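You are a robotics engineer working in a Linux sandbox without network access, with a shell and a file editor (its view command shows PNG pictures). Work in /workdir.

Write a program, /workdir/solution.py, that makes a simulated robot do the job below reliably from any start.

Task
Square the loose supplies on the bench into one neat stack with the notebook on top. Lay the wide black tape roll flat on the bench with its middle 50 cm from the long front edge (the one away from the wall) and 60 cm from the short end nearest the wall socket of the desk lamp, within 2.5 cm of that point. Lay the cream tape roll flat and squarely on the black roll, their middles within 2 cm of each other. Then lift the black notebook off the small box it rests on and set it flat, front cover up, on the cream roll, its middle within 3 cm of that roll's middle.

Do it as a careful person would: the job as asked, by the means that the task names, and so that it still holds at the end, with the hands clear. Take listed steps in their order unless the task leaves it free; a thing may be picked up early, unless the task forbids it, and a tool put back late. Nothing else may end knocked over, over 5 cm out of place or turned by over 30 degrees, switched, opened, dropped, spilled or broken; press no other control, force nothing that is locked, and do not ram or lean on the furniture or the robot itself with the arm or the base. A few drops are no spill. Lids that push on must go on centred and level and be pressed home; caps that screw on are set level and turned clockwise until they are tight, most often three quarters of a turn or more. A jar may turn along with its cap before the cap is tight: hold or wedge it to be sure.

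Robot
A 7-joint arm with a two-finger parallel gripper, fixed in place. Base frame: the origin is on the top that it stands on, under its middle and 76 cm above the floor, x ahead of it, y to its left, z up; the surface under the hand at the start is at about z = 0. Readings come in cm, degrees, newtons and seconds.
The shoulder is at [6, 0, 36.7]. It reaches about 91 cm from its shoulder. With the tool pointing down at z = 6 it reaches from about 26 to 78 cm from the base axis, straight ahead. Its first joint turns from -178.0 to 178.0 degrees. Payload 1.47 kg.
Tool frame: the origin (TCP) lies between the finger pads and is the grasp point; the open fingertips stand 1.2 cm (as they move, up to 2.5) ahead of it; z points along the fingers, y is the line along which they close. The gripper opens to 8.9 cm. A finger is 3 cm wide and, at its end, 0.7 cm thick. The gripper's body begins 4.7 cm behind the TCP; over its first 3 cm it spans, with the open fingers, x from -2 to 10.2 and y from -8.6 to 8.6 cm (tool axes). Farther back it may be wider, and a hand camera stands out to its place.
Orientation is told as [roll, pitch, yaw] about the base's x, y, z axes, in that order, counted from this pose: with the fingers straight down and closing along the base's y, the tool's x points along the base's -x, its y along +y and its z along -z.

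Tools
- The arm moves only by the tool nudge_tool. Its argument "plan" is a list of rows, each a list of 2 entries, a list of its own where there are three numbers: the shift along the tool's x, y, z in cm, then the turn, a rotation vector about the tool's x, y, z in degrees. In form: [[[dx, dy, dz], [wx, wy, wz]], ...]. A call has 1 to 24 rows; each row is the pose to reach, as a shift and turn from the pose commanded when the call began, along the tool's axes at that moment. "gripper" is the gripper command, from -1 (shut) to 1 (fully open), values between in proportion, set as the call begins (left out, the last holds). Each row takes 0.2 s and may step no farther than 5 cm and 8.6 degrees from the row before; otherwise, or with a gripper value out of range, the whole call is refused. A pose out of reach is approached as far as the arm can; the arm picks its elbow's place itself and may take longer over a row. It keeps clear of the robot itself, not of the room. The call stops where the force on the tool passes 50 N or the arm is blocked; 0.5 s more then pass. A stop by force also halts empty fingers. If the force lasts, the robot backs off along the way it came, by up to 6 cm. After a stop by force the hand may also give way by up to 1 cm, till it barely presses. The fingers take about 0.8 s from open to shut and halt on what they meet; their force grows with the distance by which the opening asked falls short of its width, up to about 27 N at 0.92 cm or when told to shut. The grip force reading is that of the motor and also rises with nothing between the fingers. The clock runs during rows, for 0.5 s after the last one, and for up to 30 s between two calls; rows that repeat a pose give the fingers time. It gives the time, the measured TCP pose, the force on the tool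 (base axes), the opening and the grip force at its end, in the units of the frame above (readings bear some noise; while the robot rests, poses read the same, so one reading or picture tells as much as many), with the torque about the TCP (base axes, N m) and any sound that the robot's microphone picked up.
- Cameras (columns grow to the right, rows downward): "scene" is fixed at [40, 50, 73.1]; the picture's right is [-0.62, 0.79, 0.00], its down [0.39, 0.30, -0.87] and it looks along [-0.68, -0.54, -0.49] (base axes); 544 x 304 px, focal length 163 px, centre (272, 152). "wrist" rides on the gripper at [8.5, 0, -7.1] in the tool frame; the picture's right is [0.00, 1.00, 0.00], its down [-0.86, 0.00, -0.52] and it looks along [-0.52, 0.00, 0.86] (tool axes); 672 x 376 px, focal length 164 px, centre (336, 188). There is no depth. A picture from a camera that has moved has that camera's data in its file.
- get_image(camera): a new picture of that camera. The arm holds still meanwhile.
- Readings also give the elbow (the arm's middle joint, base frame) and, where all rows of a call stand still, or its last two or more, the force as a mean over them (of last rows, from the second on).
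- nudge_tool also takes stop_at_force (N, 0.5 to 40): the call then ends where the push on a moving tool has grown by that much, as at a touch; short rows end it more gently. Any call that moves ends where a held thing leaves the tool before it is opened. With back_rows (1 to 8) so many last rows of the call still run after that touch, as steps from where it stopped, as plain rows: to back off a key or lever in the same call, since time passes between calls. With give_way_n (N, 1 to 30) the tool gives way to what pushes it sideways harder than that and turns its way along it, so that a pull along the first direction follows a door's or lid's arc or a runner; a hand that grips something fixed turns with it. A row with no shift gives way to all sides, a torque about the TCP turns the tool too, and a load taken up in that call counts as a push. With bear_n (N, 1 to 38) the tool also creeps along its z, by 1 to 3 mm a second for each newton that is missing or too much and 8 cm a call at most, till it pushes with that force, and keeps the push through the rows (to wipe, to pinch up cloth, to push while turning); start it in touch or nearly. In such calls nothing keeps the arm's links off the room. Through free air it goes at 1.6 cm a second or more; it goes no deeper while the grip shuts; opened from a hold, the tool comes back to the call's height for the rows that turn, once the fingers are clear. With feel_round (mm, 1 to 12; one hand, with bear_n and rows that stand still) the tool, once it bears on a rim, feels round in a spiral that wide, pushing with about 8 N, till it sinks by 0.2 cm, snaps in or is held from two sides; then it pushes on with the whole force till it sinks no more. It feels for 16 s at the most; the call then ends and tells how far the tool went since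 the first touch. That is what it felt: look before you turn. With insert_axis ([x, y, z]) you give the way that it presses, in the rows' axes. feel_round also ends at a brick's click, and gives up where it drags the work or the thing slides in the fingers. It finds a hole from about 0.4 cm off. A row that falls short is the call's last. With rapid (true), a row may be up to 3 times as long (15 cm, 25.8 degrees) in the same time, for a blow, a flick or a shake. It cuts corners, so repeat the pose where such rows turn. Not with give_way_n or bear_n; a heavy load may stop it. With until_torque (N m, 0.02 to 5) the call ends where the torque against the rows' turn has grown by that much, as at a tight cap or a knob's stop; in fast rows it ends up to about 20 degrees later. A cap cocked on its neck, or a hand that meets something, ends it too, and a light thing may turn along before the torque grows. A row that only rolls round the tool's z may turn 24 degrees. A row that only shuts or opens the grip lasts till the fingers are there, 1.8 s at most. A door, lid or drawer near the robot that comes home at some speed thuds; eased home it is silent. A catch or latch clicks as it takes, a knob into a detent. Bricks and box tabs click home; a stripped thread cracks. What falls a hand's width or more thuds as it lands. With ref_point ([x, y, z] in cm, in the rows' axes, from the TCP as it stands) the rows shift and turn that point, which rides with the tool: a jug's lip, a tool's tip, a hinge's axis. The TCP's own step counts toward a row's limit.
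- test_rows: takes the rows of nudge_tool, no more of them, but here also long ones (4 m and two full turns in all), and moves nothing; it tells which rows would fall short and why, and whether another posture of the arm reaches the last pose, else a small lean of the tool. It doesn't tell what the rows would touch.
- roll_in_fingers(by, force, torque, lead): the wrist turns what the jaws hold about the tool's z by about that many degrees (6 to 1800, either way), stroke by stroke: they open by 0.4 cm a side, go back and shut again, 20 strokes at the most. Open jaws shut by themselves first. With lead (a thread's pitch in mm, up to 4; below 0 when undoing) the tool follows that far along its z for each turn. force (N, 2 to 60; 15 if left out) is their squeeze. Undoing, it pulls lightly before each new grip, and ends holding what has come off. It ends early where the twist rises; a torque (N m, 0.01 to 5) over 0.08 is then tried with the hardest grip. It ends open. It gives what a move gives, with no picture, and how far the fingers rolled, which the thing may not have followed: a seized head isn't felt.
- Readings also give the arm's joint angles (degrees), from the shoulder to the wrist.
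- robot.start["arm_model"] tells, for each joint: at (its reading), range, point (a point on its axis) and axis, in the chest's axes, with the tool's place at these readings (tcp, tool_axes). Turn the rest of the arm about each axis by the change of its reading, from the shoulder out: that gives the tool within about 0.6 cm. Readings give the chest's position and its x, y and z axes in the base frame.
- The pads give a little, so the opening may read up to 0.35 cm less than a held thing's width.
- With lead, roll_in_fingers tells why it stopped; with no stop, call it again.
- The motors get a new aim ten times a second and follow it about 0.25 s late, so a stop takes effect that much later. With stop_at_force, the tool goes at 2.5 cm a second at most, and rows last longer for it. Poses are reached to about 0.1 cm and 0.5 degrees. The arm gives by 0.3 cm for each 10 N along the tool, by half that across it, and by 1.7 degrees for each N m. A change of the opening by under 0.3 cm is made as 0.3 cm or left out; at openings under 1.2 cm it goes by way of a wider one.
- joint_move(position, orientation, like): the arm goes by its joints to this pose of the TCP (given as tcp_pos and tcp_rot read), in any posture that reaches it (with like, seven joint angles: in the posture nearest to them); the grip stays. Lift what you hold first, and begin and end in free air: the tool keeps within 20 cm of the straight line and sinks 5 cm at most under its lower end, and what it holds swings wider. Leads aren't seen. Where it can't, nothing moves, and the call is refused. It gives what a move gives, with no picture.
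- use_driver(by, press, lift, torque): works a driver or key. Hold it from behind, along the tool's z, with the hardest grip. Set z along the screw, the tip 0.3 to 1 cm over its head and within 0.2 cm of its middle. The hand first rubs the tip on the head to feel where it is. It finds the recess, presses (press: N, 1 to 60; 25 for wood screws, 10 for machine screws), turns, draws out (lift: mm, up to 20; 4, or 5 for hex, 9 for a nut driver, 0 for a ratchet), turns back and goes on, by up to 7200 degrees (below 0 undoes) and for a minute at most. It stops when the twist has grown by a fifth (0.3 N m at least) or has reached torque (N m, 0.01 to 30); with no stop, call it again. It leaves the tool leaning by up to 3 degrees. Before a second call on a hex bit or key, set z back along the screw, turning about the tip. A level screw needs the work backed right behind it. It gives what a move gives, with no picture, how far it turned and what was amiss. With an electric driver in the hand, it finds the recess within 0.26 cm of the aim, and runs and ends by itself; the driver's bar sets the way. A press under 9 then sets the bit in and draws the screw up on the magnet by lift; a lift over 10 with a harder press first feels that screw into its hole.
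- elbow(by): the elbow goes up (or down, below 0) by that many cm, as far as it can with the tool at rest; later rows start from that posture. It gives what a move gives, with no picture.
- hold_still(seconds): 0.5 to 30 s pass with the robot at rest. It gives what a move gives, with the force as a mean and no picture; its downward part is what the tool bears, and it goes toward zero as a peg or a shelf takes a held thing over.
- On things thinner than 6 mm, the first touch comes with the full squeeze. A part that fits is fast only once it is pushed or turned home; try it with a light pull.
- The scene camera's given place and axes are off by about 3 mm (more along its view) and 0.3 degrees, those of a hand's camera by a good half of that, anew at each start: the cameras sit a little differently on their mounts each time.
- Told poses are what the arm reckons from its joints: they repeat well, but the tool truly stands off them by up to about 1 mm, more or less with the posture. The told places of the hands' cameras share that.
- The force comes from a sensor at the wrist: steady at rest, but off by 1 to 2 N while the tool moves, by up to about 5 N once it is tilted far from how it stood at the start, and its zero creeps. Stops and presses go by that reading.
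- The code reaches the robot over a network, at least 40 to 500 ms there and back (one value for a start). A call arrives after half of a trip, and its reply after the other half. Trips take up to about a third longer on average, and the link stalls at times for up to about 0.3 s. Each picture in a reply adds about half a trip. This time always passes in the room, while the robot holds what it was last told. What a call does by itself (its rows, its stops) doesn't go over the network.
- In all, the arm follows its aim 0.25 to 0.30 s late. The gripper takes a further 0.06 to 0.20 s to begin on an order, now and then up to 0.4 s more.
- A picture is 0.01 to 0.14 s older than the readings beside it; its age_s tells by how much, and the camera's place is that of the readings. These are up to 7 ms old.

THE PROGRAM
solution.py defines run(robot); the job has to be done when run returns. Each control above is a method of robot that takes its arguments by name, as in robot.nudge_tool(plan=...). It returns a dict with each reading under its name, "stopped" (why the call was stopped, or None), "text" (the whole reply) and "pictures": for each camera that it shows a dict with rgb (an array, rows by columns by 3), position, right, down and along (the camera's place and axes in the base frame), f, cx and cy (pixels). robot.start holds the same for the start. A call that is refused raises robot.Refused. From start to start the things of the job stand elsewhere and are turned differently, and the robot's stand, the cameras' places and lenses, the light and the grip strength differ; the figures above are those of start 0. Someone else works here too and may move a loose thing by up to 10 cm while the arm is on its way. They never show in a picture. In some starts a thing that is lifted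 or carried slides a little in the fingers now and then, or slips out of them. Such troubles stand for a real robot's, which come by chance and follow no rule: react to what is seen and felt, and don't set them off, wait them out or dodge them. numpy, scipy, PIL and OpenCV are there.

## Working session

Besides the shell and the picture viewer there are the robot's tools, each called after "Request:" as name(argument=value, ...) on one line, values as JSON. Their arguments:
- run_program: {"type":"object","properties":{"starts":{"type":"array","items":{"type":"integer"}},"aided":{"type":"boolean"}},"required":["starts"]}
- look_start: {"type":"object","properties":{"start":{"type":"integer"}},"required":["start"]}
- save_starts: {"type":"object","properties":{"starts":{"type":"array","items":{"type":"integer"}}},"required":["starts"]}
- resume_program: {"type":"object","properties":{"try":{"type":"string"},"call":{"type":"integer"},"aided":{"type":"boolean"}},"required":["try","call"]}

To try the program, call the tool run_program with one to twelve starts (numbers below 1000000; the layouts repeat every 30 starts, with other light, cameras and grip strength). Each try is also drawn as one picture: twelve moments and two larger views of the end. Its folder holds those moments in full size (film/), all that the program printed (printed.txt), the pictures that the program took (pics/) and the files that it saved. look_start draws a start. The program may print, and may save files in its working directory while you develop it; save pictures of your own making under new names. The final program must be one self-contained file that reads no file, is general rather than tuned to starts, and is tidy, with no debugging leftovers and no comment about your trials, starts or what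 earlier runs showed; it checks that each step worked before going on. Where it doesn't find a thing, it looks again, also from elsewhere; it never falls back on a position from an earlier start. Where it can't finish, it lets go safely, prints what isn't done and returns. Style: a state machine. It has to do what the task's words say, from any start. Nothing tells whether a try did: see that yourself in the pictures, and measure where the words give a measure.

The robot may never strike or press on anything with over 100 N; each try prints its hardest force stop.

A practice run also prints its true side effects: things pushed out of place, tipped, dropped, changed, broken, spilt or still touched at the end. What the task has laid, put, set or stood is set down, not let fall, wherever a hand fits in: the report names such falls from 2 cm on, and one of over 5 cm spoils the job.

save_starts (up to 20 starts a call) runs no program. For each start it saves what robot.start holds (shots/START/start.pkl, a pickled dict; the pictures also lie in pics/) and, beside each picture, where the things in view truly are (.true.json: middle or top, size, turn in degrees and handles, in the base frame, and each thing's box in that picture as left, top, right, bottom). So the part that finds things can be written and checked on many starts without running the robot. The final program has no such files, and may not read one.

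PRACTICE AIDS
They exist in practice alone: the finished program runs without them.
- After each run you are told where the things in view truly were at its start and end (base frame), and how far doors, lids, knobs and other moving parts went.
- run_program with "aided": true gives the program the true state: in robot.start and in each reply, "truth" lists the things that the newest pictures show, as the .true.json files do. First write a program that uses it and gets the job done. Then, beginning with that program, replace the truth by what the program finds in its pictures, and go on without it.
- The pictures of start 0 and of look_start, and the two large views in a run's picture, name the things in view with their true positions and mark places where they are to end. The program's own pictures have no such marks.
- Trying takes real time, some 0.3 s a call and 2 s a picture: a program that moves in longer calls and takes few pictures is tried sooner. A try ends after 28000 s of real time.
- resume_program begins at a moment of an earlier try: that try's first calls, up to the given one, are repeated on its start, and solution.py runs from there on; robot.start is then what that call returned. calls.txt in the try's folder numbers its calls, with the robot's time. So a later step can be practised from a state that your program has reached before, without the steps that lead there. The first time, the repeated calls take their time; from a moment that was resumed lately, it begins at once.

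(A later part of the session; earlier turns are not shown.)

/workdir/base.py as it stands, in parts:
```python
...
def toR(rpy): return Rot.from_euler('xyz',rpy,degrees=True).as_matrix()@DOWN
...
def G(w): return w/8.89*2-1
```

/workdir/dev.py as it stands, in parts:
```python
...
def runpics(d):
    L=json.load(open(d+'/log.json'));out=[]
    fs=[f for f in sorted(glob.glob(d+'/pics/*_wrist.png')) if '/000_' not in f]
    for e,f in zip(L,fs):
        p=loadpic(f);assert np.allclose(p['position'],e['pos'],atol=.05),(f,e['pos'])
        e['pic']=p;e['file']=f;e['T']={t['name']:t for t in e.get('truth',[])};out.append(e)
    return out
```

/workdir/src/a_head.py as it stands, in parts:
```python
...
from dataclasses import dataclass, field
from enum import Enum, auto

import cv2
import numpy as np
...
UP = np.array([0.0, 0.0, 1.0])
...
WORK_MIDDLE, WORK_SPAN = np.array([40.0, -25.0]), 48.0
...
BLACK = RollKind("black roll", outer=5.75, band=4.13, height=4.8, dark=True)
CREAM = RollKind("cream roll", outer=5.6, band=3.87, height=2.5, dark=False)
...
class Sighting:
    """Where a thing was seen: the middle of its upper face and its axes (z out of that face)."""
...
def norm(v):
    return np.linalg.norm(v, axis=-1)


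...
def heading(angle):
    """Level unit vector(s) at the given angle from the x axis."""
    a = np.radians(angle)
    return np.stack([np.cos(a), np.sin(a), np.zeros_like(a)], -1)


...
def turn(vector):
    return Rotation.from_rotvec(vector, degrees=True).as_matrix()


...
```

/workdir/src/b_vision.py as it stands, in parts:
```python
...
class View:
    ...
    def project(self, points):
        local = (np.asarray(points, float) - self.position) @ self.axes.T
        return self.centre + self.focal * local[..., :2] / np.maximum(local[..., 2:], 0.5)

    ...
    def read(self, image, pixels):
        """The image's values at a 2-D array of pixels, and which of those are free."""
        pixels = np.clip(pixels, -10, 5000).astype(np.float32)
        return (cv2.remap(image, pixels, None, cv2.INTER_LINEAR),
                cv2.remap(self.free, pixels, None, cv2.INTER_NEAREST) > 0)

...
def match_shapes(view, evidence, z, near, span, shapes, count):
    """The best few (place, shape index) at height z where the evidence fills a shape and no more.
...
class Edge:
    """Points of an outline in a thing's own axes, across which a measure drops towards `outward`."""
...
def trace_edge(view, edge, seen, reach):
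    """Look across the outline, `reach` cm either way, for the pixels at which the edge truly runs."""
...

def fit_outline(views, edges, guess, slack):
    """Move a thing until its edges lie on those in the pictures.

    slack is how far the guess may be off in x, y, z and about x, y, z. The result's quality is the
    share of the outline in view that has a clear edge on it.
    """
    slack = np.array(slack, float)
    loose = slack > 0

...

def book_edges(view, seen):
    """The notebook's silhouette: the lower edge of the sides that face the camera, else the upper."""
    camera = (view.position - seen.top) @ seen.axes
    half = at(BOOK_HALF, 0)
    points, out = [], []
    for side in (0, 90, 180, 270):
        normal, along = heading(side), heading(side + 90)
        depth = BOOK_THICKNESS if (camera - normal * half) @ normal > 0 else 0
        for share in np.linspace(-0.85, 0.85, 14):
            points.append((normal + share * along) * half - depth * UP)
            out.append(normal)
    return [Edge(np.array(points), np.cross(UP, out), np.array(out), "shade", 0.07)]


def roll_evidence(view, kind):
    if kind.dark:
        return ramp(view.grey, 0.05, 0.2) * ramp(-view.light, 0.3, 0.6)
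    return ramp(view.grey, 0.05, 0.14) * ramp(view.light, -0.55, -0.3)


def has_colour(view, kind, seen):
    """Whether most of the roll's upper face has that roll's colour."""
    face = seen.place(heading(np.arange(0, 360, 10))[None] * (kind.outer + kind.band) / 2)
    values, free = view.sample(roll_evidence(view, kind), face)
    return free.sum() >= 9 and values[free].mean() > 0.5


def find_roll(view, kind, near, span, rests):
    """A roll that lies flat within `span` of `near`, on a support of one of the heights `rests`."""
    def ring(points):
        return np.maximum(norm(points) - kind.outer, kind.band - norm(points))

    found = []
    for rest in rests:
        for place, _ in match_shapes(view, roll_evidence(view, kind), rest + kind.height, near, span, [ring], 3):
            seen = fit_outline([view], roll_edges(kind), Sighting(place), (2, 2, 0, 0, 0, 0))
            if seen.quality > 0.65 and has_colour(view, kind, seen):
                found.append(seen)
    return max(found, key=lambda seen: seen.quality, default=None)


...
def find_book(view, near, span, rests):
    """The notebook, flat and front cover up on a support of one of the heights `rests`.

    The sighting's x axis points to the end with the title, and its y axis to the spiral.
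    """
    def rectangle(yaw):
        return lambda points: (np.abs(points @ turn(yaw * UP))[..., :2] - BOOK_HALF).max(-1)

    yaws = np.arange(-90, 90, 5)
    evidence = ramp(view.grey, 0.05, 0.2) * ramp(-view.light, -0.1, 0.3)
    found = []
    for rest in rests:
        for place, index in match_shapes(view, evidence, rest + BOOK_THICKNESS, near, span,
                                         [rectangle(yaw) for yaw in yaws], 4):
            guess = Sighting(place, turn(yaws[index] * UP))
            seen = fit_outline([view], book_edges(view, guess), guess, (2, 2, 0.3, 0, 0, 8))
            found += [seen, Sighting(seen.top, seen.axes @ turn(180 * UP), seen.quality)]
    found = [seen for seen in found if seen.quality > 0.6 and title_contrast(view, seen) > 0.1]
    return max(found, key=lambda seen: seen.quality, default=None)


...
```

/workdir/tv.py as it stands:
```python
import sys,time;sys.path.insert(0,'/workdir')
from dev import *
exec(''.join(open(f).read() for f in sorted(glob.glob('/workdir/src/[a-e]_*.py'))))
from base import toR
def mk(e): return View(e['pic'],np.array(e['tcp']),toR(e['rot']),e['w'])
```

```bash
cd /workdir; sed -n 1,110p runs/008_start1/trace.txt | cut -c1-190; grep -n -B3 '!!' runs/008_start12/trace.txt | cut -c1-200
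```

```text
SURVEY
  1 nudge  0.9 [19.5, -32.9, 30.1] [0.0, 0.0, -0.0] F [0.4, 0.3, 0.2] T [-0.04, 0.07, 0.0] w 8.88  
  2 nudge  3.6 [38.0, -20.0, 33.9] [0.0, 0.0, -0.0] F [-0.2, 0.0, 0.1] T [0.0, -0.04, 0.0] w 8.88  
  3 joint  10.5 [38.0, -20.0, 34.0] [-0.0, 0.0, -90.0] F [-0.1, -0.2, 0.1] T [0.05, -0.01, 0.0] w 8.88  
  4 nudge  12.3 [50.0, -29.9, 45.1] [0.0, 28.0, -90.0] F [-0.1, -0.5, 0.0] T [0.06, -0.01, -0.01] w 8.88  
  5 pic#0 B[48.3, -25.7, 2.4]y-96t0 C[55.0, -40.0, 1.3]y-90t0 N[5.0, -30.0, 7.4]y-90t0
     find_book  ([5.09, -30.19, 8.29], 'yaw', -0.1, 'tilt', 0.0, 'q', 0.98)
     find_roll black roll None
     find_roll cream roll ([55.11, -40.13, 2.5], 'yaw', 0.0, 'tilt', 0.0, 'q', 0.79)
  6 nudge  15.9 [58.0, -10.0, 38.1] [-0.0, 28.0, -90.0] F [-0.2, -0.5, 0.1] T [0.06, -0.03, -0.02] w 8.88  
  7 pic#1 B[48.3, -25.7, 2.4]y-96t0 C[55.0, -40.0, 1.3]y-90t0 N[5.0, -30.0, 7.4]y-90t0
     find_roll black roll ([48.4, -25.74, 4.8], 'yaw', 0.0, 'tilt', 0.0, 'q', 0.73)
     find_roll cream roll ([55.1, -40.08, 2.5], 'yaw', 0.0, 'tilt', 0.0, 'q', 0.65)
CHECK_ROLLS
  8 nudge  20.7 [50.3, -36.0, 19.4] [-0.0, 16.0, 141.0] F [0.3, 0.1, 0.4] T [-0.01, 0.06, -0.01] w 8.88  
  9 pic#2 B[48.3, -25.7, 2.4]y-96t0 C[55.0, -40.0, 1.3]y-90t0 N[5.0, -30.0, 7.4]y-90t0
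     find_roll cream roll ([54.72, -40.31, 2.5], 'yaw', 0.0, 'tilt', 0.0, 'q', 0.96)
  10 nudge  22.7 [42.9, -22.4, 21.8] [-0.0, 15.0, 149.0] F [0.6, -0.1, 0.0] T [0.02, 0.09, -0.02] w 8.88  
  11 pic#3 B[48.3, -25.7, 2.4]y-96t0 C[55.0, -40.0, 1.3]y-90t0 N[5.0, -30.0, 7.4]y-90t0
     find_roll black roll ([48.14, -26.03, 4.8], 'yaw', 0.0, 'tilt', 0.0, 'q', 1.0)
GRASP_ROLL
  12 nudge  25.9 [44.8, -22.7, 18.0] [0.0, -0.0, -135.0] F [0.2, -0.2, -0.2] T [0.02, 0.02, 0.01] w 8.88  
  13 nudge  27.3 [44.8, -22.6, 9.3] [-0.0, 0.0, -135.0] F [0.4, -0.2, 0.1] T [0.03, 0.06, 0.0] w 8.88  
  14 nudge  28.9 [44.8, -22.6, 9.3] [-0.0, 0.0, -135.0] F [-0.1, 0.1, -0.1] T [-0.01, -0.01, 0.0] w 5.0  
  15 pic#4 B[48.3, -25.7, 2.4]y-96t0 C[55.0, -40.0, 1.3]y-90t0 N[5.0, -30.0, 7.4]y-90t0
     find_roll black roll ([48.5, -25.84, 4.8], 'yaw', 0.0, 'tilt', 0.0, 'q', 1.0)
  16 nudge  30.3 [45.1, -22.5, 9.3] [-0.0, 0.0, -135.0] F [0.2, -0.2, 0.1] T [0.04, 0.03, 0.0] w 5.0  
  17 nudge {'stop_at_force': 5} 33.4 [45.1, -22.5, 3.5] [-0.0, 0.0, -135.0] F [0.0, 0.0, 0.0] T [0.01, 0.0, 0.0] w 5.0  
  18 nudge  34.9 [45.1, -22.5, 3.6] [-0.0, 0.0, -135.0] F [-0.2, 0.0, -0.1] T [0.1, 0.05, 0.0] w 2.11  
CARRY_ROLL
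  19 nudge  35.9 [45.1, -22.4, 5.5] [-0.0, 0.0, -135.0] F [-0.3, 0.3, 0.0] T [0.04, 0.03, -0.01] w 2.15  
  20 nudge  38.5 [31.8, -31.5, 5.5] [-0.0, 0.0, -135.0] F [1.3, 0.3, 3.1] T [-0.11, 0.12, 0.06] w 2.11  
  21 pic#5 B[35.1, -34.8, 2.4]y-94t0 C[55.0, -40.0, 1.3]y-90t0 N[5.0, -30.0, 7.4]y-90t0 L[5.0, -30.0, 5.9]y0t0
     find_roll black roll None
  !! Setback('the black roll does not hang in the fingers as it should')
LET_GO
  22 nudge  40.1 [31.8, -31.5, 5.5] [-0.0, 0.0, -135.0] F [0.4, -1.4, 2.6] T [0.14, 0.01, -0.05] w 2.11  
  23 nudge  42.7 [45.1, -22.5, 5.5] [-0.0, 0.0, -135.0] F [-1.7, -0.6, 4.2] T [-0.05, 0.17, -0.02] w 2.11  
  24 nudge {'stop_at_force': 3} 43.8 [45.0, -22.4, 5.5] [-0.0, 0.0, -135.0] F [-0.2, 0.0, -1.3] T [0.04, 0.04, -0.02] w 2.11 stopped in row 1: the force on the tool chang 
  25 nudge {'stop_at_force': 3} 44.9 [45.1, -22.5, 5.5] [-0.0, 0.0, -135.0] F [-0.2, 0.2, -1.6] T [0.02, 0.05, -0.01] w 2.11 stopped in row 1: the force on the tool chang 
  26 nudge  46.5 [45.1, -22.5, 5.5] [-0.0, 0.0, -135.0] F [0.0, -0.2, 0.0] T [0.03, 0.0, -0.01] w 4.96  
  27 nudge  47.9 [45.0, -22.4, 11.5] [0.0, 0.0, -135.0] F [0.0, -0.4, 0.1] T [0.07, 0.01, 0.0] w 4.96  
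  28 nudge  49.0 [45.0, -22.5, 18.0] [0.0, 0.0, -135.0] F [-0.2, 0.1, 0.1] T [0.0, -0.02, 0.0] w 4.96  
CHECK_ROLLS
  29 nudge  52.1 [50.0, -36.2, 19.4] [0.0, 15.0, 141.0] F [-0.3, -0.2, -0.1] T [0.04, -0.02, 0.01] w 4.96  
  30 nudge  53.7 [50.0, -36.2, 19.4] [0.0, 15.0, 141.0] F [-0.2, -0.1, 0.1] T [0.02, -0.01, 0.0] w 8.88  
  31 pic#6 B[48.4, -25.8, 2.4]y-93t0 C[55.0, -40.0, 1.3]y-90t0 N[5.0, -30.0, 7.4]y-90t0
     find_roll cream roll ([54.74, -40.34, 2.5], 'yaw', 0.0, 'tilt', 0.0, 'q', 0.99)
  32 nudge  55.9 [43.0, -22.5, 21.7] [0.0, 15.0, 149.0] F [0.3, -0.2, -0.1] T [0.02, 0.05, 0.0] w 8.88  
  33 pic#7 B[48.4, -25.8, 2.4]y-93t0 C[55.0, -40.0, 1.3]y-90t0 N[5.0, -30.0, 7.4]y-90t0
     find_roll black roll ([48.24, -26.06, 4.8], 'yaw', 0.0, 'tilt', 0.0, 'q', 1.0)
GRASP_ROLL
  34 nudge  59.1 [44.9, -22.8, 18.0] [-0.0, 0.0, -135.0] F [-0.2, -0.3, 0.4] T [0.01, -0.02, -0.01] w 8.88  
  35 nudge  60.5 [44.9, -22.7, 9.2] [0.0, -0.0, -135.0] F [0.1, -0.1, 0.3] T [0.02, 0.01, 0.0] w 8.88  
  36 nudge  62.0 [44.8, -22.6, 9.2] [0.0, -0.0, -135.0] F [0.5, 0.0, 0.2] T [0.0, 0.08, 0.0] w 4.96  
  37 pic#8 B[48.4, -25.8, 2.4]y-93t0 C[55.0, -40.0, 1.3]y-90t0 N[5.0, -30.0, 7.4]y-90t0
     find_roll black roll ([48.61, -25.95, 4.8], 'yaw', 0.0, 'tilt', 0.0, 'q', 1.0)
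  38 nudge  63.4 [45.2, -22.6, 9.3] [0.0, -0.0, -135.0] F [0.1, 0.1, 0.1] T [-0.01, 0.02, 0.0] w 4.96  
  39 nudge {'stop_at_force': 5} 66.5 [45.2, -22.6, 3.6] [0.0, -0.0, -135.0] F [0.1, 0.1, 0.3] T [-0.01, 0.02, 0.01] w 4.96  
  40 nudge  68.3 [45.2, -22.6, 3.6] [0.0, -0.0, -135.0] F [-1.7, 1.0, 5.3] T [0.14, 0.17, 0.0] w 2.07  
CARRY_ROLL
  41 nudge  69.4 [45.3, -22.6, 5.4] [-0.0, -0.0, -135.0] F [-0.1, 0.1, -2.2] T [0.07, 0.08, 0.0] w 2.07  
  42 nudge  72.1 [31.7, -31.5, 5.4] [0.0, -0.0, -135.0] F [0.1, 0.1, -2.5] T [0.09, 0.09, 0.0] w 2.07  
  43 pic#9 B[35.0, -34.8, 4.2]y-93t0 C[55.0, -40.0, 1.3]y-90t0 N[5.0, -30.0, 7.4]y-90t0 L[5.0, -30.0, 5.9]y0t0
     find_roll black roll ([35.32, -34.97, 6.61], 'yaw', 0.0, 'tilt', 0.0, 'q', 0.98)
  44 nudge  73.5 [31.6, -31.3, 5.4] [0.0, -0.0, -135.0] F [0.7, -0.1, -2.6] T [0.09, 0.16, 0.01] w 2.07  
LAY_ROLL
  45 nudge {'stop_at_force': 3} 75.3 [31.6, -31.3, 3.6] [0.0, 0.0, -135.0] F [0.1, 0.4, -1.0] T [0.01, 0.14, -0.01] w 2.07 stopped in row 2: the force on the tool chang 
  46 nudge {'stop_at_force': 3} 76.5 [31.6, -31.3, 3.6] [0.0, 0.0, -135.0] F [0.3, 0.3, -2.3] T [0.03, 0.12, 0.0] w 2.07 stopped in row 1: the force on the tool chang 
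  47 nudge  78.1 [31.6, -31.3, 3.6] [0.0, 0.0, -135.0] F [0.1, -0.1, 0.1] T [0.02, 0.02, 0.0] w 4.96  
  48 nudge  79.4 [31.5, -31.3, 9.7] [0.0, 0.0, -135.0] F [0.0, 0.1, 0.1] T [0.0, 0.0, -0.01] w 4.96  
  49 nudge  80.8 [31.6, -31.3, 17.9] [0.0, -0.0, -135.0] F [0.3, -0.2, 0.0] T [0.04, 0.05, 0.0] w 4.96  
CHECK_ROLLS
  50 nudge  83.9 [49.9, -36.3, 19.5] [0.0, 15.0, 140.0] F [0.5, 0.1, 0.3] T [0.0, 0.09, -0.01] w 4.96  
  51 nudge  85.5 [49.9, -36.3, 19.5] [0.0, 15.0, 140.0] F [0.2, 0.0, 0.0] T [0.0, 0.03, 0.0] w 8.84  
  52 pic#10 B[34.9, -34.7, 2.4]y-92t0 C[55.0, -40.0, 1.3]y-90t0 N[5.0, -30.0, 7.4]y-90t0
     find_roll cream roll ([54.74, -40.32, 2.5], 'yaw', 0.0, 'tilt', 0.0, 'q', 0.97)
  53 nudge  88.0 [31.0, -29.9, 21.8] [0.0, 15.0, 130.0] F [0.3, 0.1, -0.2] T [0.0, 0.05, -0.01] w 8.84  
  54 pic#11 B[34.9, -34.7, 2.4]y-92t0 C[55.0, -40.0, 1.3]y-90t0 N[5.0, -30.0, 7.4]y-90t0
     find_roll black roll ([34.71, -34.94, 4.8], 'yaw', 0.0, 'tilt', 0.0, 'q', 1.0)
GRASP_ROLL
  55 nudge  91.8 [51.5, -37.1, 17.9] [-0.0, -0.0, -135.0] F [0.2, 0.5, 0.0] T [-0.03, 0.02, -0.01] w 8.84  
  56 nudge  93.2 [51.4, -36.9, 9.4] [0.0, 0.0, -135.0] F [0.3, -0.2, 0.4] T [0.03, 0.05, 0.01] w 8.84  
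  57 nudge  94.7 [51.4, -37.0, 9.4] [0.0, 0.0, -135.0] F [0.1, -0.1, -0.1] T [0.02, 0.01, 0.01] w 4.96  
  58 pic#12 B[34.9, -34.7, 2.4]y-92t0 C[55.0, -40.0, 1.3]y-90t0 N[5.0, -30.0, 7.4]y-90t0
     find_roll cream roll ([55.14, -40.43, 2.5], 'yaw', 0.0, 'tilt', 0.0, 'q', 0.67)
  59 nudge  96.1 [51.9, -37.1, 9.2] [-0.0, 0.0, -135.0] F [0.1, -0.2, -0.2] T [0.04, 0.02, 0.01] w 4.96  
  60 nudge {'stop_at_force': 5} 99.5 [51.8, -37.1, 2.8] [0.0, 0.0, -135.0] F [0.1, -0.2, 0.2] T [0.05, 0.01, 0.01] w 4.96  
  61 nudge  101.7 [51.8, -37.1, 2.8] [0.0, 0.0, -135.0] F [-0.4, 0.0, 0.8] T [0.06, 0.01, 0.02] w 1.92  
CARRY_ROLL
  62 nudge  102.8 [51.8, -37.2, 4.7] [-0.0, 0.0, -135.0] F [-0.1, -0.3, -0.9] T [0.09, 0.03, 0.01] w 1.92  
  63 nudge  104.4 [44.9, -35.2, 4.5] [0.0, 0.0, -135.0] F [0.4, 0.0, -0.9] T [0.03, 0.09, 0.02] w 1.92  
  64 nudge  105.8 [44.9, -35.1, 9.4] [-0.0, 0.0, -135.0] F [-0.1, 0.1, -1.3] T [0.02, 0.03, 0.01] w 1.92  
  65 pic#13 B[34.9, -34.7, 2.4]y-92t0 C[48.2, -38.3, 7.9]y-91t0 N[5.0, -30.0, 7.4]y-90t0 L[5.0, -30.0, 5.9]y0t0
     find_roll cream roll None
  !! Setback('the cream roll does not hang in the fingers as it should')
LET_GO
  66 nudge  107.3 [44.9, -35.2, 9.4] [-0.0, 0.0, -135.0] F [0.0, -0.1, -1.2] T [0.05, 0.04, 0.0] w 1.92  
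  67 nudge  108.9 [51.8, -37.1, 9.4] [0.0, 0.0, -135.0] F [0.0, 0.0, -1.3] T [0.03, 0.04, 0.01] w 1.89  
  68 nudge {'stop_at_force': 3} 112.8 [51.9, -37.1, 2.8] [0.0, 0.0, -135.0] F [0.0, -0.1, 0.3] T [0.04, 0.07, 0.01] w 1.89 stopped in row 4: the force on the tool chang 
  69 nudge {'stop_at_force': 3} 114.0 [51.8, -37.1, 2.8] [0.0, 0.0, -135.0] F [-0.3, -0.6, 0.4] T [0.11, 0.08, 0.01] w 1.89 stopped in row 1: the force on the tool chang 
  70 nudge  115.8 [51.8, -37.1, 2.8] [0.0, 0.0, -135.0] F [0.3, -0.4, 0.0] T [0.06, 0.05, 0.01] w 5.03  
  71 nudge  116.9 [51.8, -37.1, 8.8] [0.0, 0.0, -135.0] F [-0.2, -0.9, -0.1] T [0.13, -0.01, 0.01] w 5.03  
  72 nudge  118.3 [51.8, -37.1, 18.1] [0.0, 0.0, -135.0] F [0.1, -0.3, 0.4] T [0.04, 0.01, 0.0] w 5.03  
CHECK_ROLLS
  73 nudge  121.3 [50.2, -36.4, 19.4] [0.0, 15.0, 140.0] F [0.1, -0.6, -0.1] T [0.08, 0.03, 0.03] w 5.03  
  74 nudge  123.1 [50.2, -36.4, 19.4] [0.0, 15.0, 141.0] F [0.0, -0.2, 0.1] T [0.03, 0.02, 0.01] w 8.88  
  75 pic#14 B[34.9, -34.7, 2.4]y-92t0 C[55.1, -40.2, 1.3]y-91t0 N[5.0, -30.0, 7.4]y-90t0
     find_roll cream roll ([54.91, -40.65, 2.5], 'yaw', 0.0, 'tilt', 0.0, 'q', 0.92)
  76 nudge  125.7 [30.6, -30.0, 21.6] [-0.0, 16.0, 129.0] F [0.2, -0.1, 0.2] T [0.03, 0.04, 0.0] w 8.88  
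33-  21 nudge  39.2 [45.9, -32.2, 5.5] [-0.0, 0.0, -120.0] F [-0.4, -0.4, 0.2] T [0.08, -0.02, -0.02] w 2.03  
34-  22 pic#5 B[49.8, -34.4, 2.4]y-105t0 C[66.7, -47.8, 1.3]y-5t0 N[20.0, -30.0, 7.4]y-90t0 L[20.0, -30.0, 5.9]y0t0
35-     find_roll black roll None
36:  !! Setback('the black roll does not hang in the fingers as it should')
```

```bash
cd /workdir; cat > show.py <<'EOF'
# show.py run idx...  : picture, grey, light
from tv import *
L=runpics(sys.argv[1]);rows=[]
for i in map(int,sys.argv[2:]):
    e=L[i];v=mk(e)
    g=np.clip(128+v.grey*400,0,255).astype('uint8');l=np.clip(170+v.light*120,0,255).astype('uint8')
    g=np.dstack([g,g,np.where(v.free>0,g,0)]);l=np.dstack([l]*3)
    rows.append(np.hstack([e['pic']['rgb'],g]))
Image.fromarray(np.vstack(rows)).save('pics/o1.png')
EOF
python3 show.py runs/008_start1 0 12 13 5; grep -n 'find_roll cream' runs/008_start*/trace.txt | awk '{print $1,$NF}' | tr '\n' ' '
```

```text
runs/008_start1/trace.txt:9: 0.79) runs/008_start1/trace.txt:13: 0.65) runs/008_start1/trace.txt:17: 0.96) runs/008_start1/trace.txt:48: 0.99) runs/008_start1/trace.txt:77: 0.97) runs/008_start1/trace.txt:86: 0.67) runs/008_start1/trace.txt:95: None runs/008_start1/trace.txt:109: 0.92) runs/008_start1/trace.txt:118: 0.67) runs/008_start1/trace.txt:127: None runs/008_start1/trace.txt:141: 0.86) runs/008_start1/trace.txt:150: 0.66) runs/008_start1/trace.txt:159: None runs/008_start1/trace.txt:173: 0.84) runs/008_start1/trace.txt:183: 0.67) runs/008_start1/trace.txt:192: None runs/008_start1/trace.txt:206: 0.9) runs/008_start1/trace.txt:215: 0.69) runs/008_start1/trace.txt:224: None runs/008_start1/trace.txt:238: 0.9) runs/008_start1/trace.txt:247: 0.71) runs/008_start1/trace.txt:256: None runs/008_start1/trace.txt:270: 0.85) runs/008_start1/trace.txt:279: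 0.7) runs/008_start1/trace.txt:288: None runs/008_start1/trace.txt:302: 0.86) runs/008_start1/trace.txt:312: 0.71) runs/008_start1/trace.txt:321: None runs/008_start1/trace.txt:335: 0.89) runs/008_start1/trace.txt:344: 0.71) runs/008_start1/trace.txt:353: None runs/008_start1/trace.txt:367: 0.86) runs/008_start1/trace.txt:376: 0.67) runs/008_start1/trace.txt:385: None runs/008_start1/trace.txt:399: 0.84) runs/008_start1/trace.txt:408: None runs/008_start1/trace.txt:418: 0.85) runs/008_start1/trace.txt:427: 0.7) runs/008_start1/trace.txt:436: None runs/008_start1/trace.txt:450: 0.88) runs/008_start1/trace.txt:459: None runs/008_start1/trace.txt:469: 0.84) runs/008_start1/trace.txt:478: None runs/008_start1/trace.txt:488: 0.9) runs/008_start1/trace.txt:497: None runs/008_start1/trace.txt:508: 0.91) runs/008_start1/trace.txt:517: None runs/008_start1/trace.txt:527: 0.85) runs/008_start1/trace.txt:536: None runs/008_start1/trace.txt:546: 0.91) runs/008_start1/trace.txt:555: None runs/008_start1/trace.txt:565: 0.86) runs/008_start1/trace.txt:574: None runs/008_start1/trace.txt:584: 0.86) runs/008_start1/trace.txt:593: None runs/008_start1/trace.txt:603: 0.88) runs/008_start1/trace.txt:612: None runs/008_start1/trace.txt:622: 0.97) runs/008_start1/trace.txt:631: None runs/008_start1/trace.txt:641: 0.85) runs/008_start1/trace.txt:650: None runs/008_start1/trace.txt:660: 0.89) runs/008_start12/trace.txt:9: 0.82) runs/008_start12/trace.txt:13: None runs/008_start12/trace.txt:18: 0.98) runs/008_start12/trace.txt:50: 0.99) runs/008_start12/trace.txt:79: 1.0) runs/008_start12/trace.txt:89: 0.84) runs/008_start12/trace.txt:97: 0.83) runs/008_start12/trace.txt:110: 0.99) runs/008_start2/trace.txt:8: 0.9) runs/008_start2/trace.txt:12: None runs/008_start2/trace.txt:16: 1.0) runs/008_start2/trace.txt:45: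 1.0) runs/008_start2/trace.txt:54: 0.88) runs/008_start2/trace.txt:62: 0.81) runs/008_start2/trace.txt:75: 1.0) runs/008_start4/trace.txt:9: 0.98) runs/008_start4/trace.txt:13: 0.86) runs/008_start4/trace.txt:17: 1.0) runs/008_start4/trace.txt:47: 0.99) runs/008_start4/trace.txt:56: 0.86) runs/008_start4/trace.txt:65: 0.75) runs/008_start4/trace.txt:78: 1.0) 
```

View /workdir/pics/o1.png

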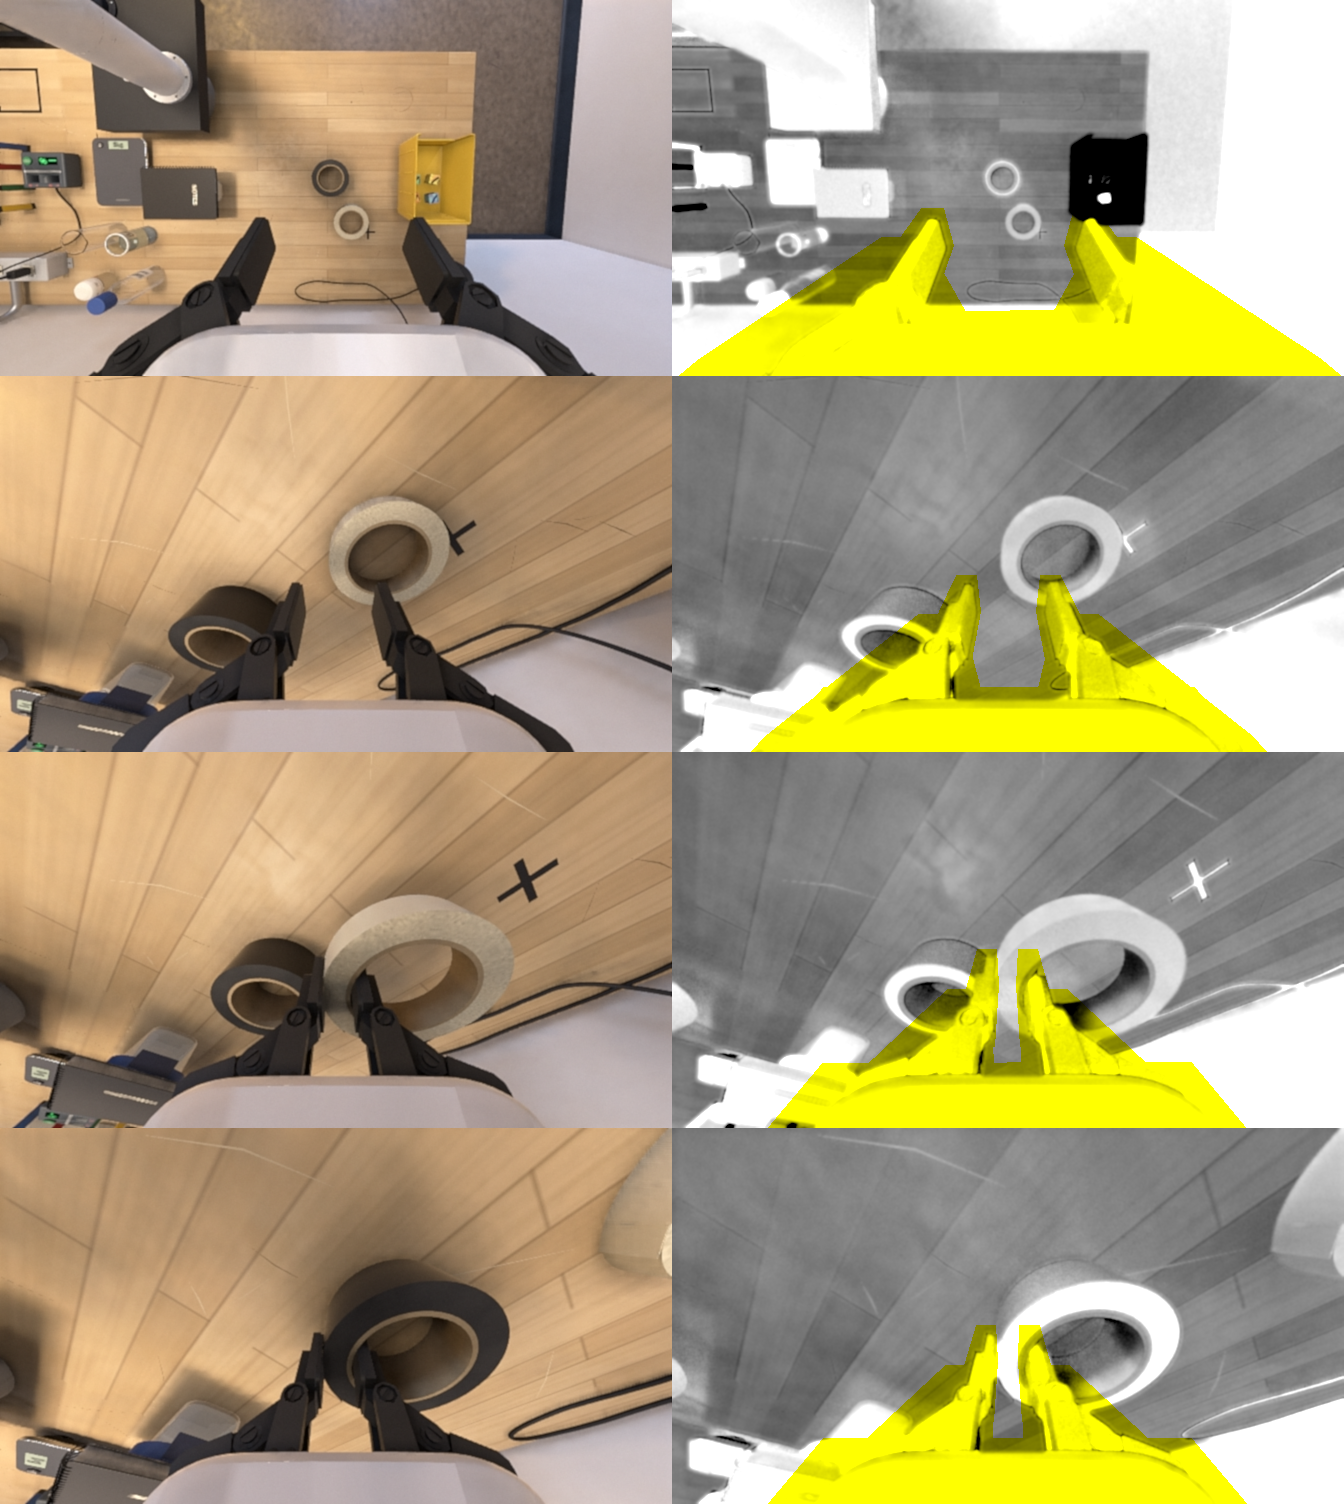

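```bash
cd /workdir; python3 - <<'EOF'
s=open('src/b_vision.py').read()
a=s.index('def fit_outline');b=s.index('def book_edges')
s=s[:a]+'''def fit_outline(view, outline, guess, slack):
    """Move a thing until its edges, which outline(view, sighting) gives, lie on those in the picture.

    slack is how far the guess may be off in x, y, z and about x, y, z. The result's quality is the
    share of the outline in view that has a clear edge on it.
    """
    slack = np.array(slack, float)
    loose = slack > 0

    def moved(x):
        change = np.zeros(6)
        change[loose] = x * slack[loose]
        return Sighting(guess.top + change[:3], turn(change[3:]) @ guess.axes)

    def misfit(x):
        seen = moved(x)
        return np.concatenate([((view.project(seen.place(edge.points)) - pixels) * normal).sum(1)[clear]
                               for edge, pixels, normal, _, clear in traces])

    x = np.zeros(loose.sum())
    for reach in (1.2, 0.8, 0.5, 0.4):
        traces = [(edge, *trace_edge(view, edge, moved(x), reach)) for edge in outline(view, moved(x))]
        x = least_squares(lambda x: np.r_[misfit(x), 0.1 * x], x, loss="soft_l1", f_scale=0.1, max_nfev=15).x
    seen = moved(x)
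    visible = np.concatenate([trace[3] for trace in traces])
    tolerance = max(0.25, 1.3 * norm(seen.top - view.position) / view.focal)
    seen.quality = (np.abs(misfit(x)) < tolerance).sum() / max(visible.sum(), 0.4 * len(visible))
    return seen


def roll_edges(kind, view, seen):
    """The inner and outer rim of the tape; where its side shows, the lower rim stands out as well."""
    out = heading(np.arange(0, 360, 7.5))
    along = np.cross(UP, out)
    facing = out @ ((view.position - seen.top) @ seen.axes) > kind.outer
    rim = out * (kind.outer - 0.1)
    silhouette = rim - np.outer(facing, kind.height * UP)
    if not kind.dark:
        return [Edge(out * kind.band, along, -out, "grey", 0.05), Edge(silhouette, along, out, "grey", 0.05)]
    edges = [Edge(out * kind.band, along, out, "light", 0.15), Edge(rim, along, out, "grey", 0.05)]
    if facing.any():
        edges.append(Edge((silhouette + 0.1 * out)[facing], along[facing], out[facing], "shade", 0.04))
    return edges


'''+s[b:]
s=s.replace('fit_outline([view], roll_edges(kind), Sighting(place)','fit_outline(view, partial(roll_edges, kind), Sighting(place)')
s=s.replace('fit_outline([view], book_edges(view, guess), guess','fit_outline(view, book_edges, guess')
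open('src/b_vision.py','w').write(s)
s=open('src/a_head.py').read()
s=s.replace('from enum import Enum, auto\n','from enum import Enum, auto\nfrom functools import partial\n')
open('src/a_head.py','w').write(s)
EOF
cat > t_roll.py <<'EOF'
from tv import *
from multiprocessing import Pool
from collections import defaultdict
def one(d):
    out=[]
    for j,e in enumerate(runpics(d)[:32]):
        v=mk(e)
        if toR(e['rot'])[2,2]>-.5: continue
        for k,n in ((BLACK,'duct tape'),(CREAM,'masking tape')):
            T=e['T'].get(n)
            if not T or T['tilt']>8: continue
            c=np.array(T['centre'])+[0,0,k.height/2]
            if any(o!=n and norm(np.array(t['centre'])[:2]-c[:2])<9 and t['centre'][2]>c[2]-1 for o,t in e['T'].items() if o in('masking tape','notebook')): continue
            dist=norm(c[:2]-v.position[:2]);h=v.position[2]-c[2]
            if dist>h*1.6+4: continue
            held=e['w']<2.6 and norm(c[:2]-np.array(e['tcp'][:2]))<6.5
            cat='held' if held else 'far' if h>30 else 'above' if dist<6 else 'hover' if dist<12 else 'aside'
            ring=lambda p:np.maximum(norm(p)-k.outer,k.band-norm(p))
            best=None;false=0
            for place,_ in match_shapes(v,roll_evidence(v,k),c[2],WORK_MIDDLE,WORK_SPAN,[ring],3):
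                s=fit_outline(v,partial(roll_edges,k),Sighting(place),(2,2,0,0,0,0))
                if not has_colour(v,k,s): continue
                if norm(s.xy-c[:2])<1.5: best=s if best is None or s.quality>best.quality else best
                else: false=max(false,s.quality)
            s6=fit_outline(v,partial(roll_edges,k),Sighting(c+[.3,-.3,.3]),(1,1,1,10,10,0))
            out.append((k.name,cat,d,j,best and best.quality,best and norm(best.xy-c[:2]),false,norm(s6.xy-c[:2]),s6.top[2]-c[2],s6.tilt-T['tilt']))
    return out
if __name__=='__main__':
    ds=sum([sorted(glob.glob(f'runs/{a}_start*')) for a in sys.argv[1:]],[])
    R=sum(Pool(8).map(one,ds),[]);G=defaultdict(list)
    for r in R:G[r[:2]].append(r)
    for k in sorted(G):
        g=G[k];ok=[r for r in g if r[4]];q=np.array([r[4] for r in ok]);er=np.array([r[5] for r in ok])
        print(k,len(g),'miss',[(r[2][5:],r[3]) for r in g if not r[4]][:4],len(g)-len(ok),'q',np.round(np.percentile(q,[0,5,50]),2),'err',np.round(np.percentile(er,[50,95,100]),2),'false',round(max(r[6] for r in g),2),
          '6dof xy',np.round(np.percentile([r[7] for r in g],[50,100]),2),'z',np.round(np.percentile([r[8] for r in g],[0,50,100]),1),'tilt',np.round(np.percentile([r[9] for r in g],[50,100]),1))
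EOF
nproc; time python3 t_roll.py 007 008
```

```text
2
('black roll', 'above') 15 miss [] 0 q [0.82 0.88 1.  ] err [0.29 0.33 0.36] false 0.62 6dof xy [0.22 0.38] z [-0.9 -0.1  0.1] tilt [4.6 6. ]
('black roll', 'aside') 64 miss [('008_start12', 12), ('008_start12', 13), ('008_start2', 2), ('008_start4', 9)] 4 q [0.46 0.75 0.96] err [0.28 0.6  1.05] false 0.47 6dof xy [0.2  0.81] z [-0.7 -0.2  0.5] tilt [0.6 9.2]
('black roll', 'far') 21 miss [] 0 q [0.81 0.94 0.98] err [0.21 0.35 0.37] false 0.45 6dof xy [0.25 0.57] z [-1.2 -0.4  0.5] tilt [2.3 8.9]
('black roll', 'held') 31 miss [] 0 q [0.63 0.67 0.96] err [0.23 0.48 0.49] false 0.43 6dof xy [0.21 0.41] z [-0.7 -0.1  0.2] tilt [0.3 0.7]
('black roll', 'hover') 39 miss [] 0 q [0.71 0.76 0.95] err [0.18 0.26 0.68] false 0.53 6dof xy [0.21 0.74] z [-1.2 -0.5  0.1] tilt [0.5 6.1]
('cream roll', 'above') 18 miss [] 0 q [0.86 0.91 0.99] err [0.18 0.49 0.49] false 0 6dof xy [0.25 0.54] z [-0.1  0.6  0.8] tilt [4.9 6.3]
('cream roll', 'aside') 62 miss [('007_start1', 2), ('007_start3', 2)] 2 q [0.49 0.6  0.97] err [0.24 0.64 0.72] false 0.73 6dof xy [0.36 1.58] z [-0.9  0.1  0.9] tilt [ 0.7 39.2]
('cream roll', 'far') 22 miss [('008_start12', 1)] 1 q [0.79 0.92 1.  ] err [0.25 0.44 0.61] false 0.51 6dof xy [0.28 1.53] z [-1.7  0.   2.9] tilt [ 4.3 16. ]
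('cream roll', 'held') 31 miss [] 0 q [0.52 0.56 0.91] err [0.28 0.66 0.69] false 0.29 6dof xy [0.26 0.57] z [-0.5  0.1  0.4] tilt [1.6 3.8]
('cream roll', 'hover') 43 miss [] 0 q [0.75 0.77 1.  ] err [0.15 0.39 0.45] false 0.52 6dof xy [0.18 0.36] z [-0.3  0.3  0.7] tilt [2.  3.3]
real	0m19.442s
user	0m33.220s
sys	0m2.535s
```

```bash
cd /workdir; cat >> t_roll.py <<'EOF'
    print([(r[0],r[1],r[2][5:],r[3],round(r[6],2)) for r in R if r[6]>.55])
    print([(r[0],r[1],r[2][5:],r[3],round(r[4],2)) for r in R if r[4] and r[4]<.7 and r[1]!='held'])
EOF
python3 t_roll.py 007 008 | tail -2
```

```text
[('cream roll', 'aside', '007_start3', 1, np.float64(0.73)), ('black roll', 'above', '008_start1', 11, np.float64(0.62))]
[('cream roll', 'aside', '007_start0', 2, np.float64(0.55)), ('cream roll', 'aside', '007_start7', 2, np.float64(0.6)), ('cream roll', 'aside', '008_start12', 11, np.float64(0.49)), ('black roll', 'aside', '008_start2', 9, np.float64(0.46)), ('cream roll', 'aside', '008_start2', 11, np.float64(0.6)), ('cream roll', 'aside', '008_start2', 13, np.float64(0.49))]
```

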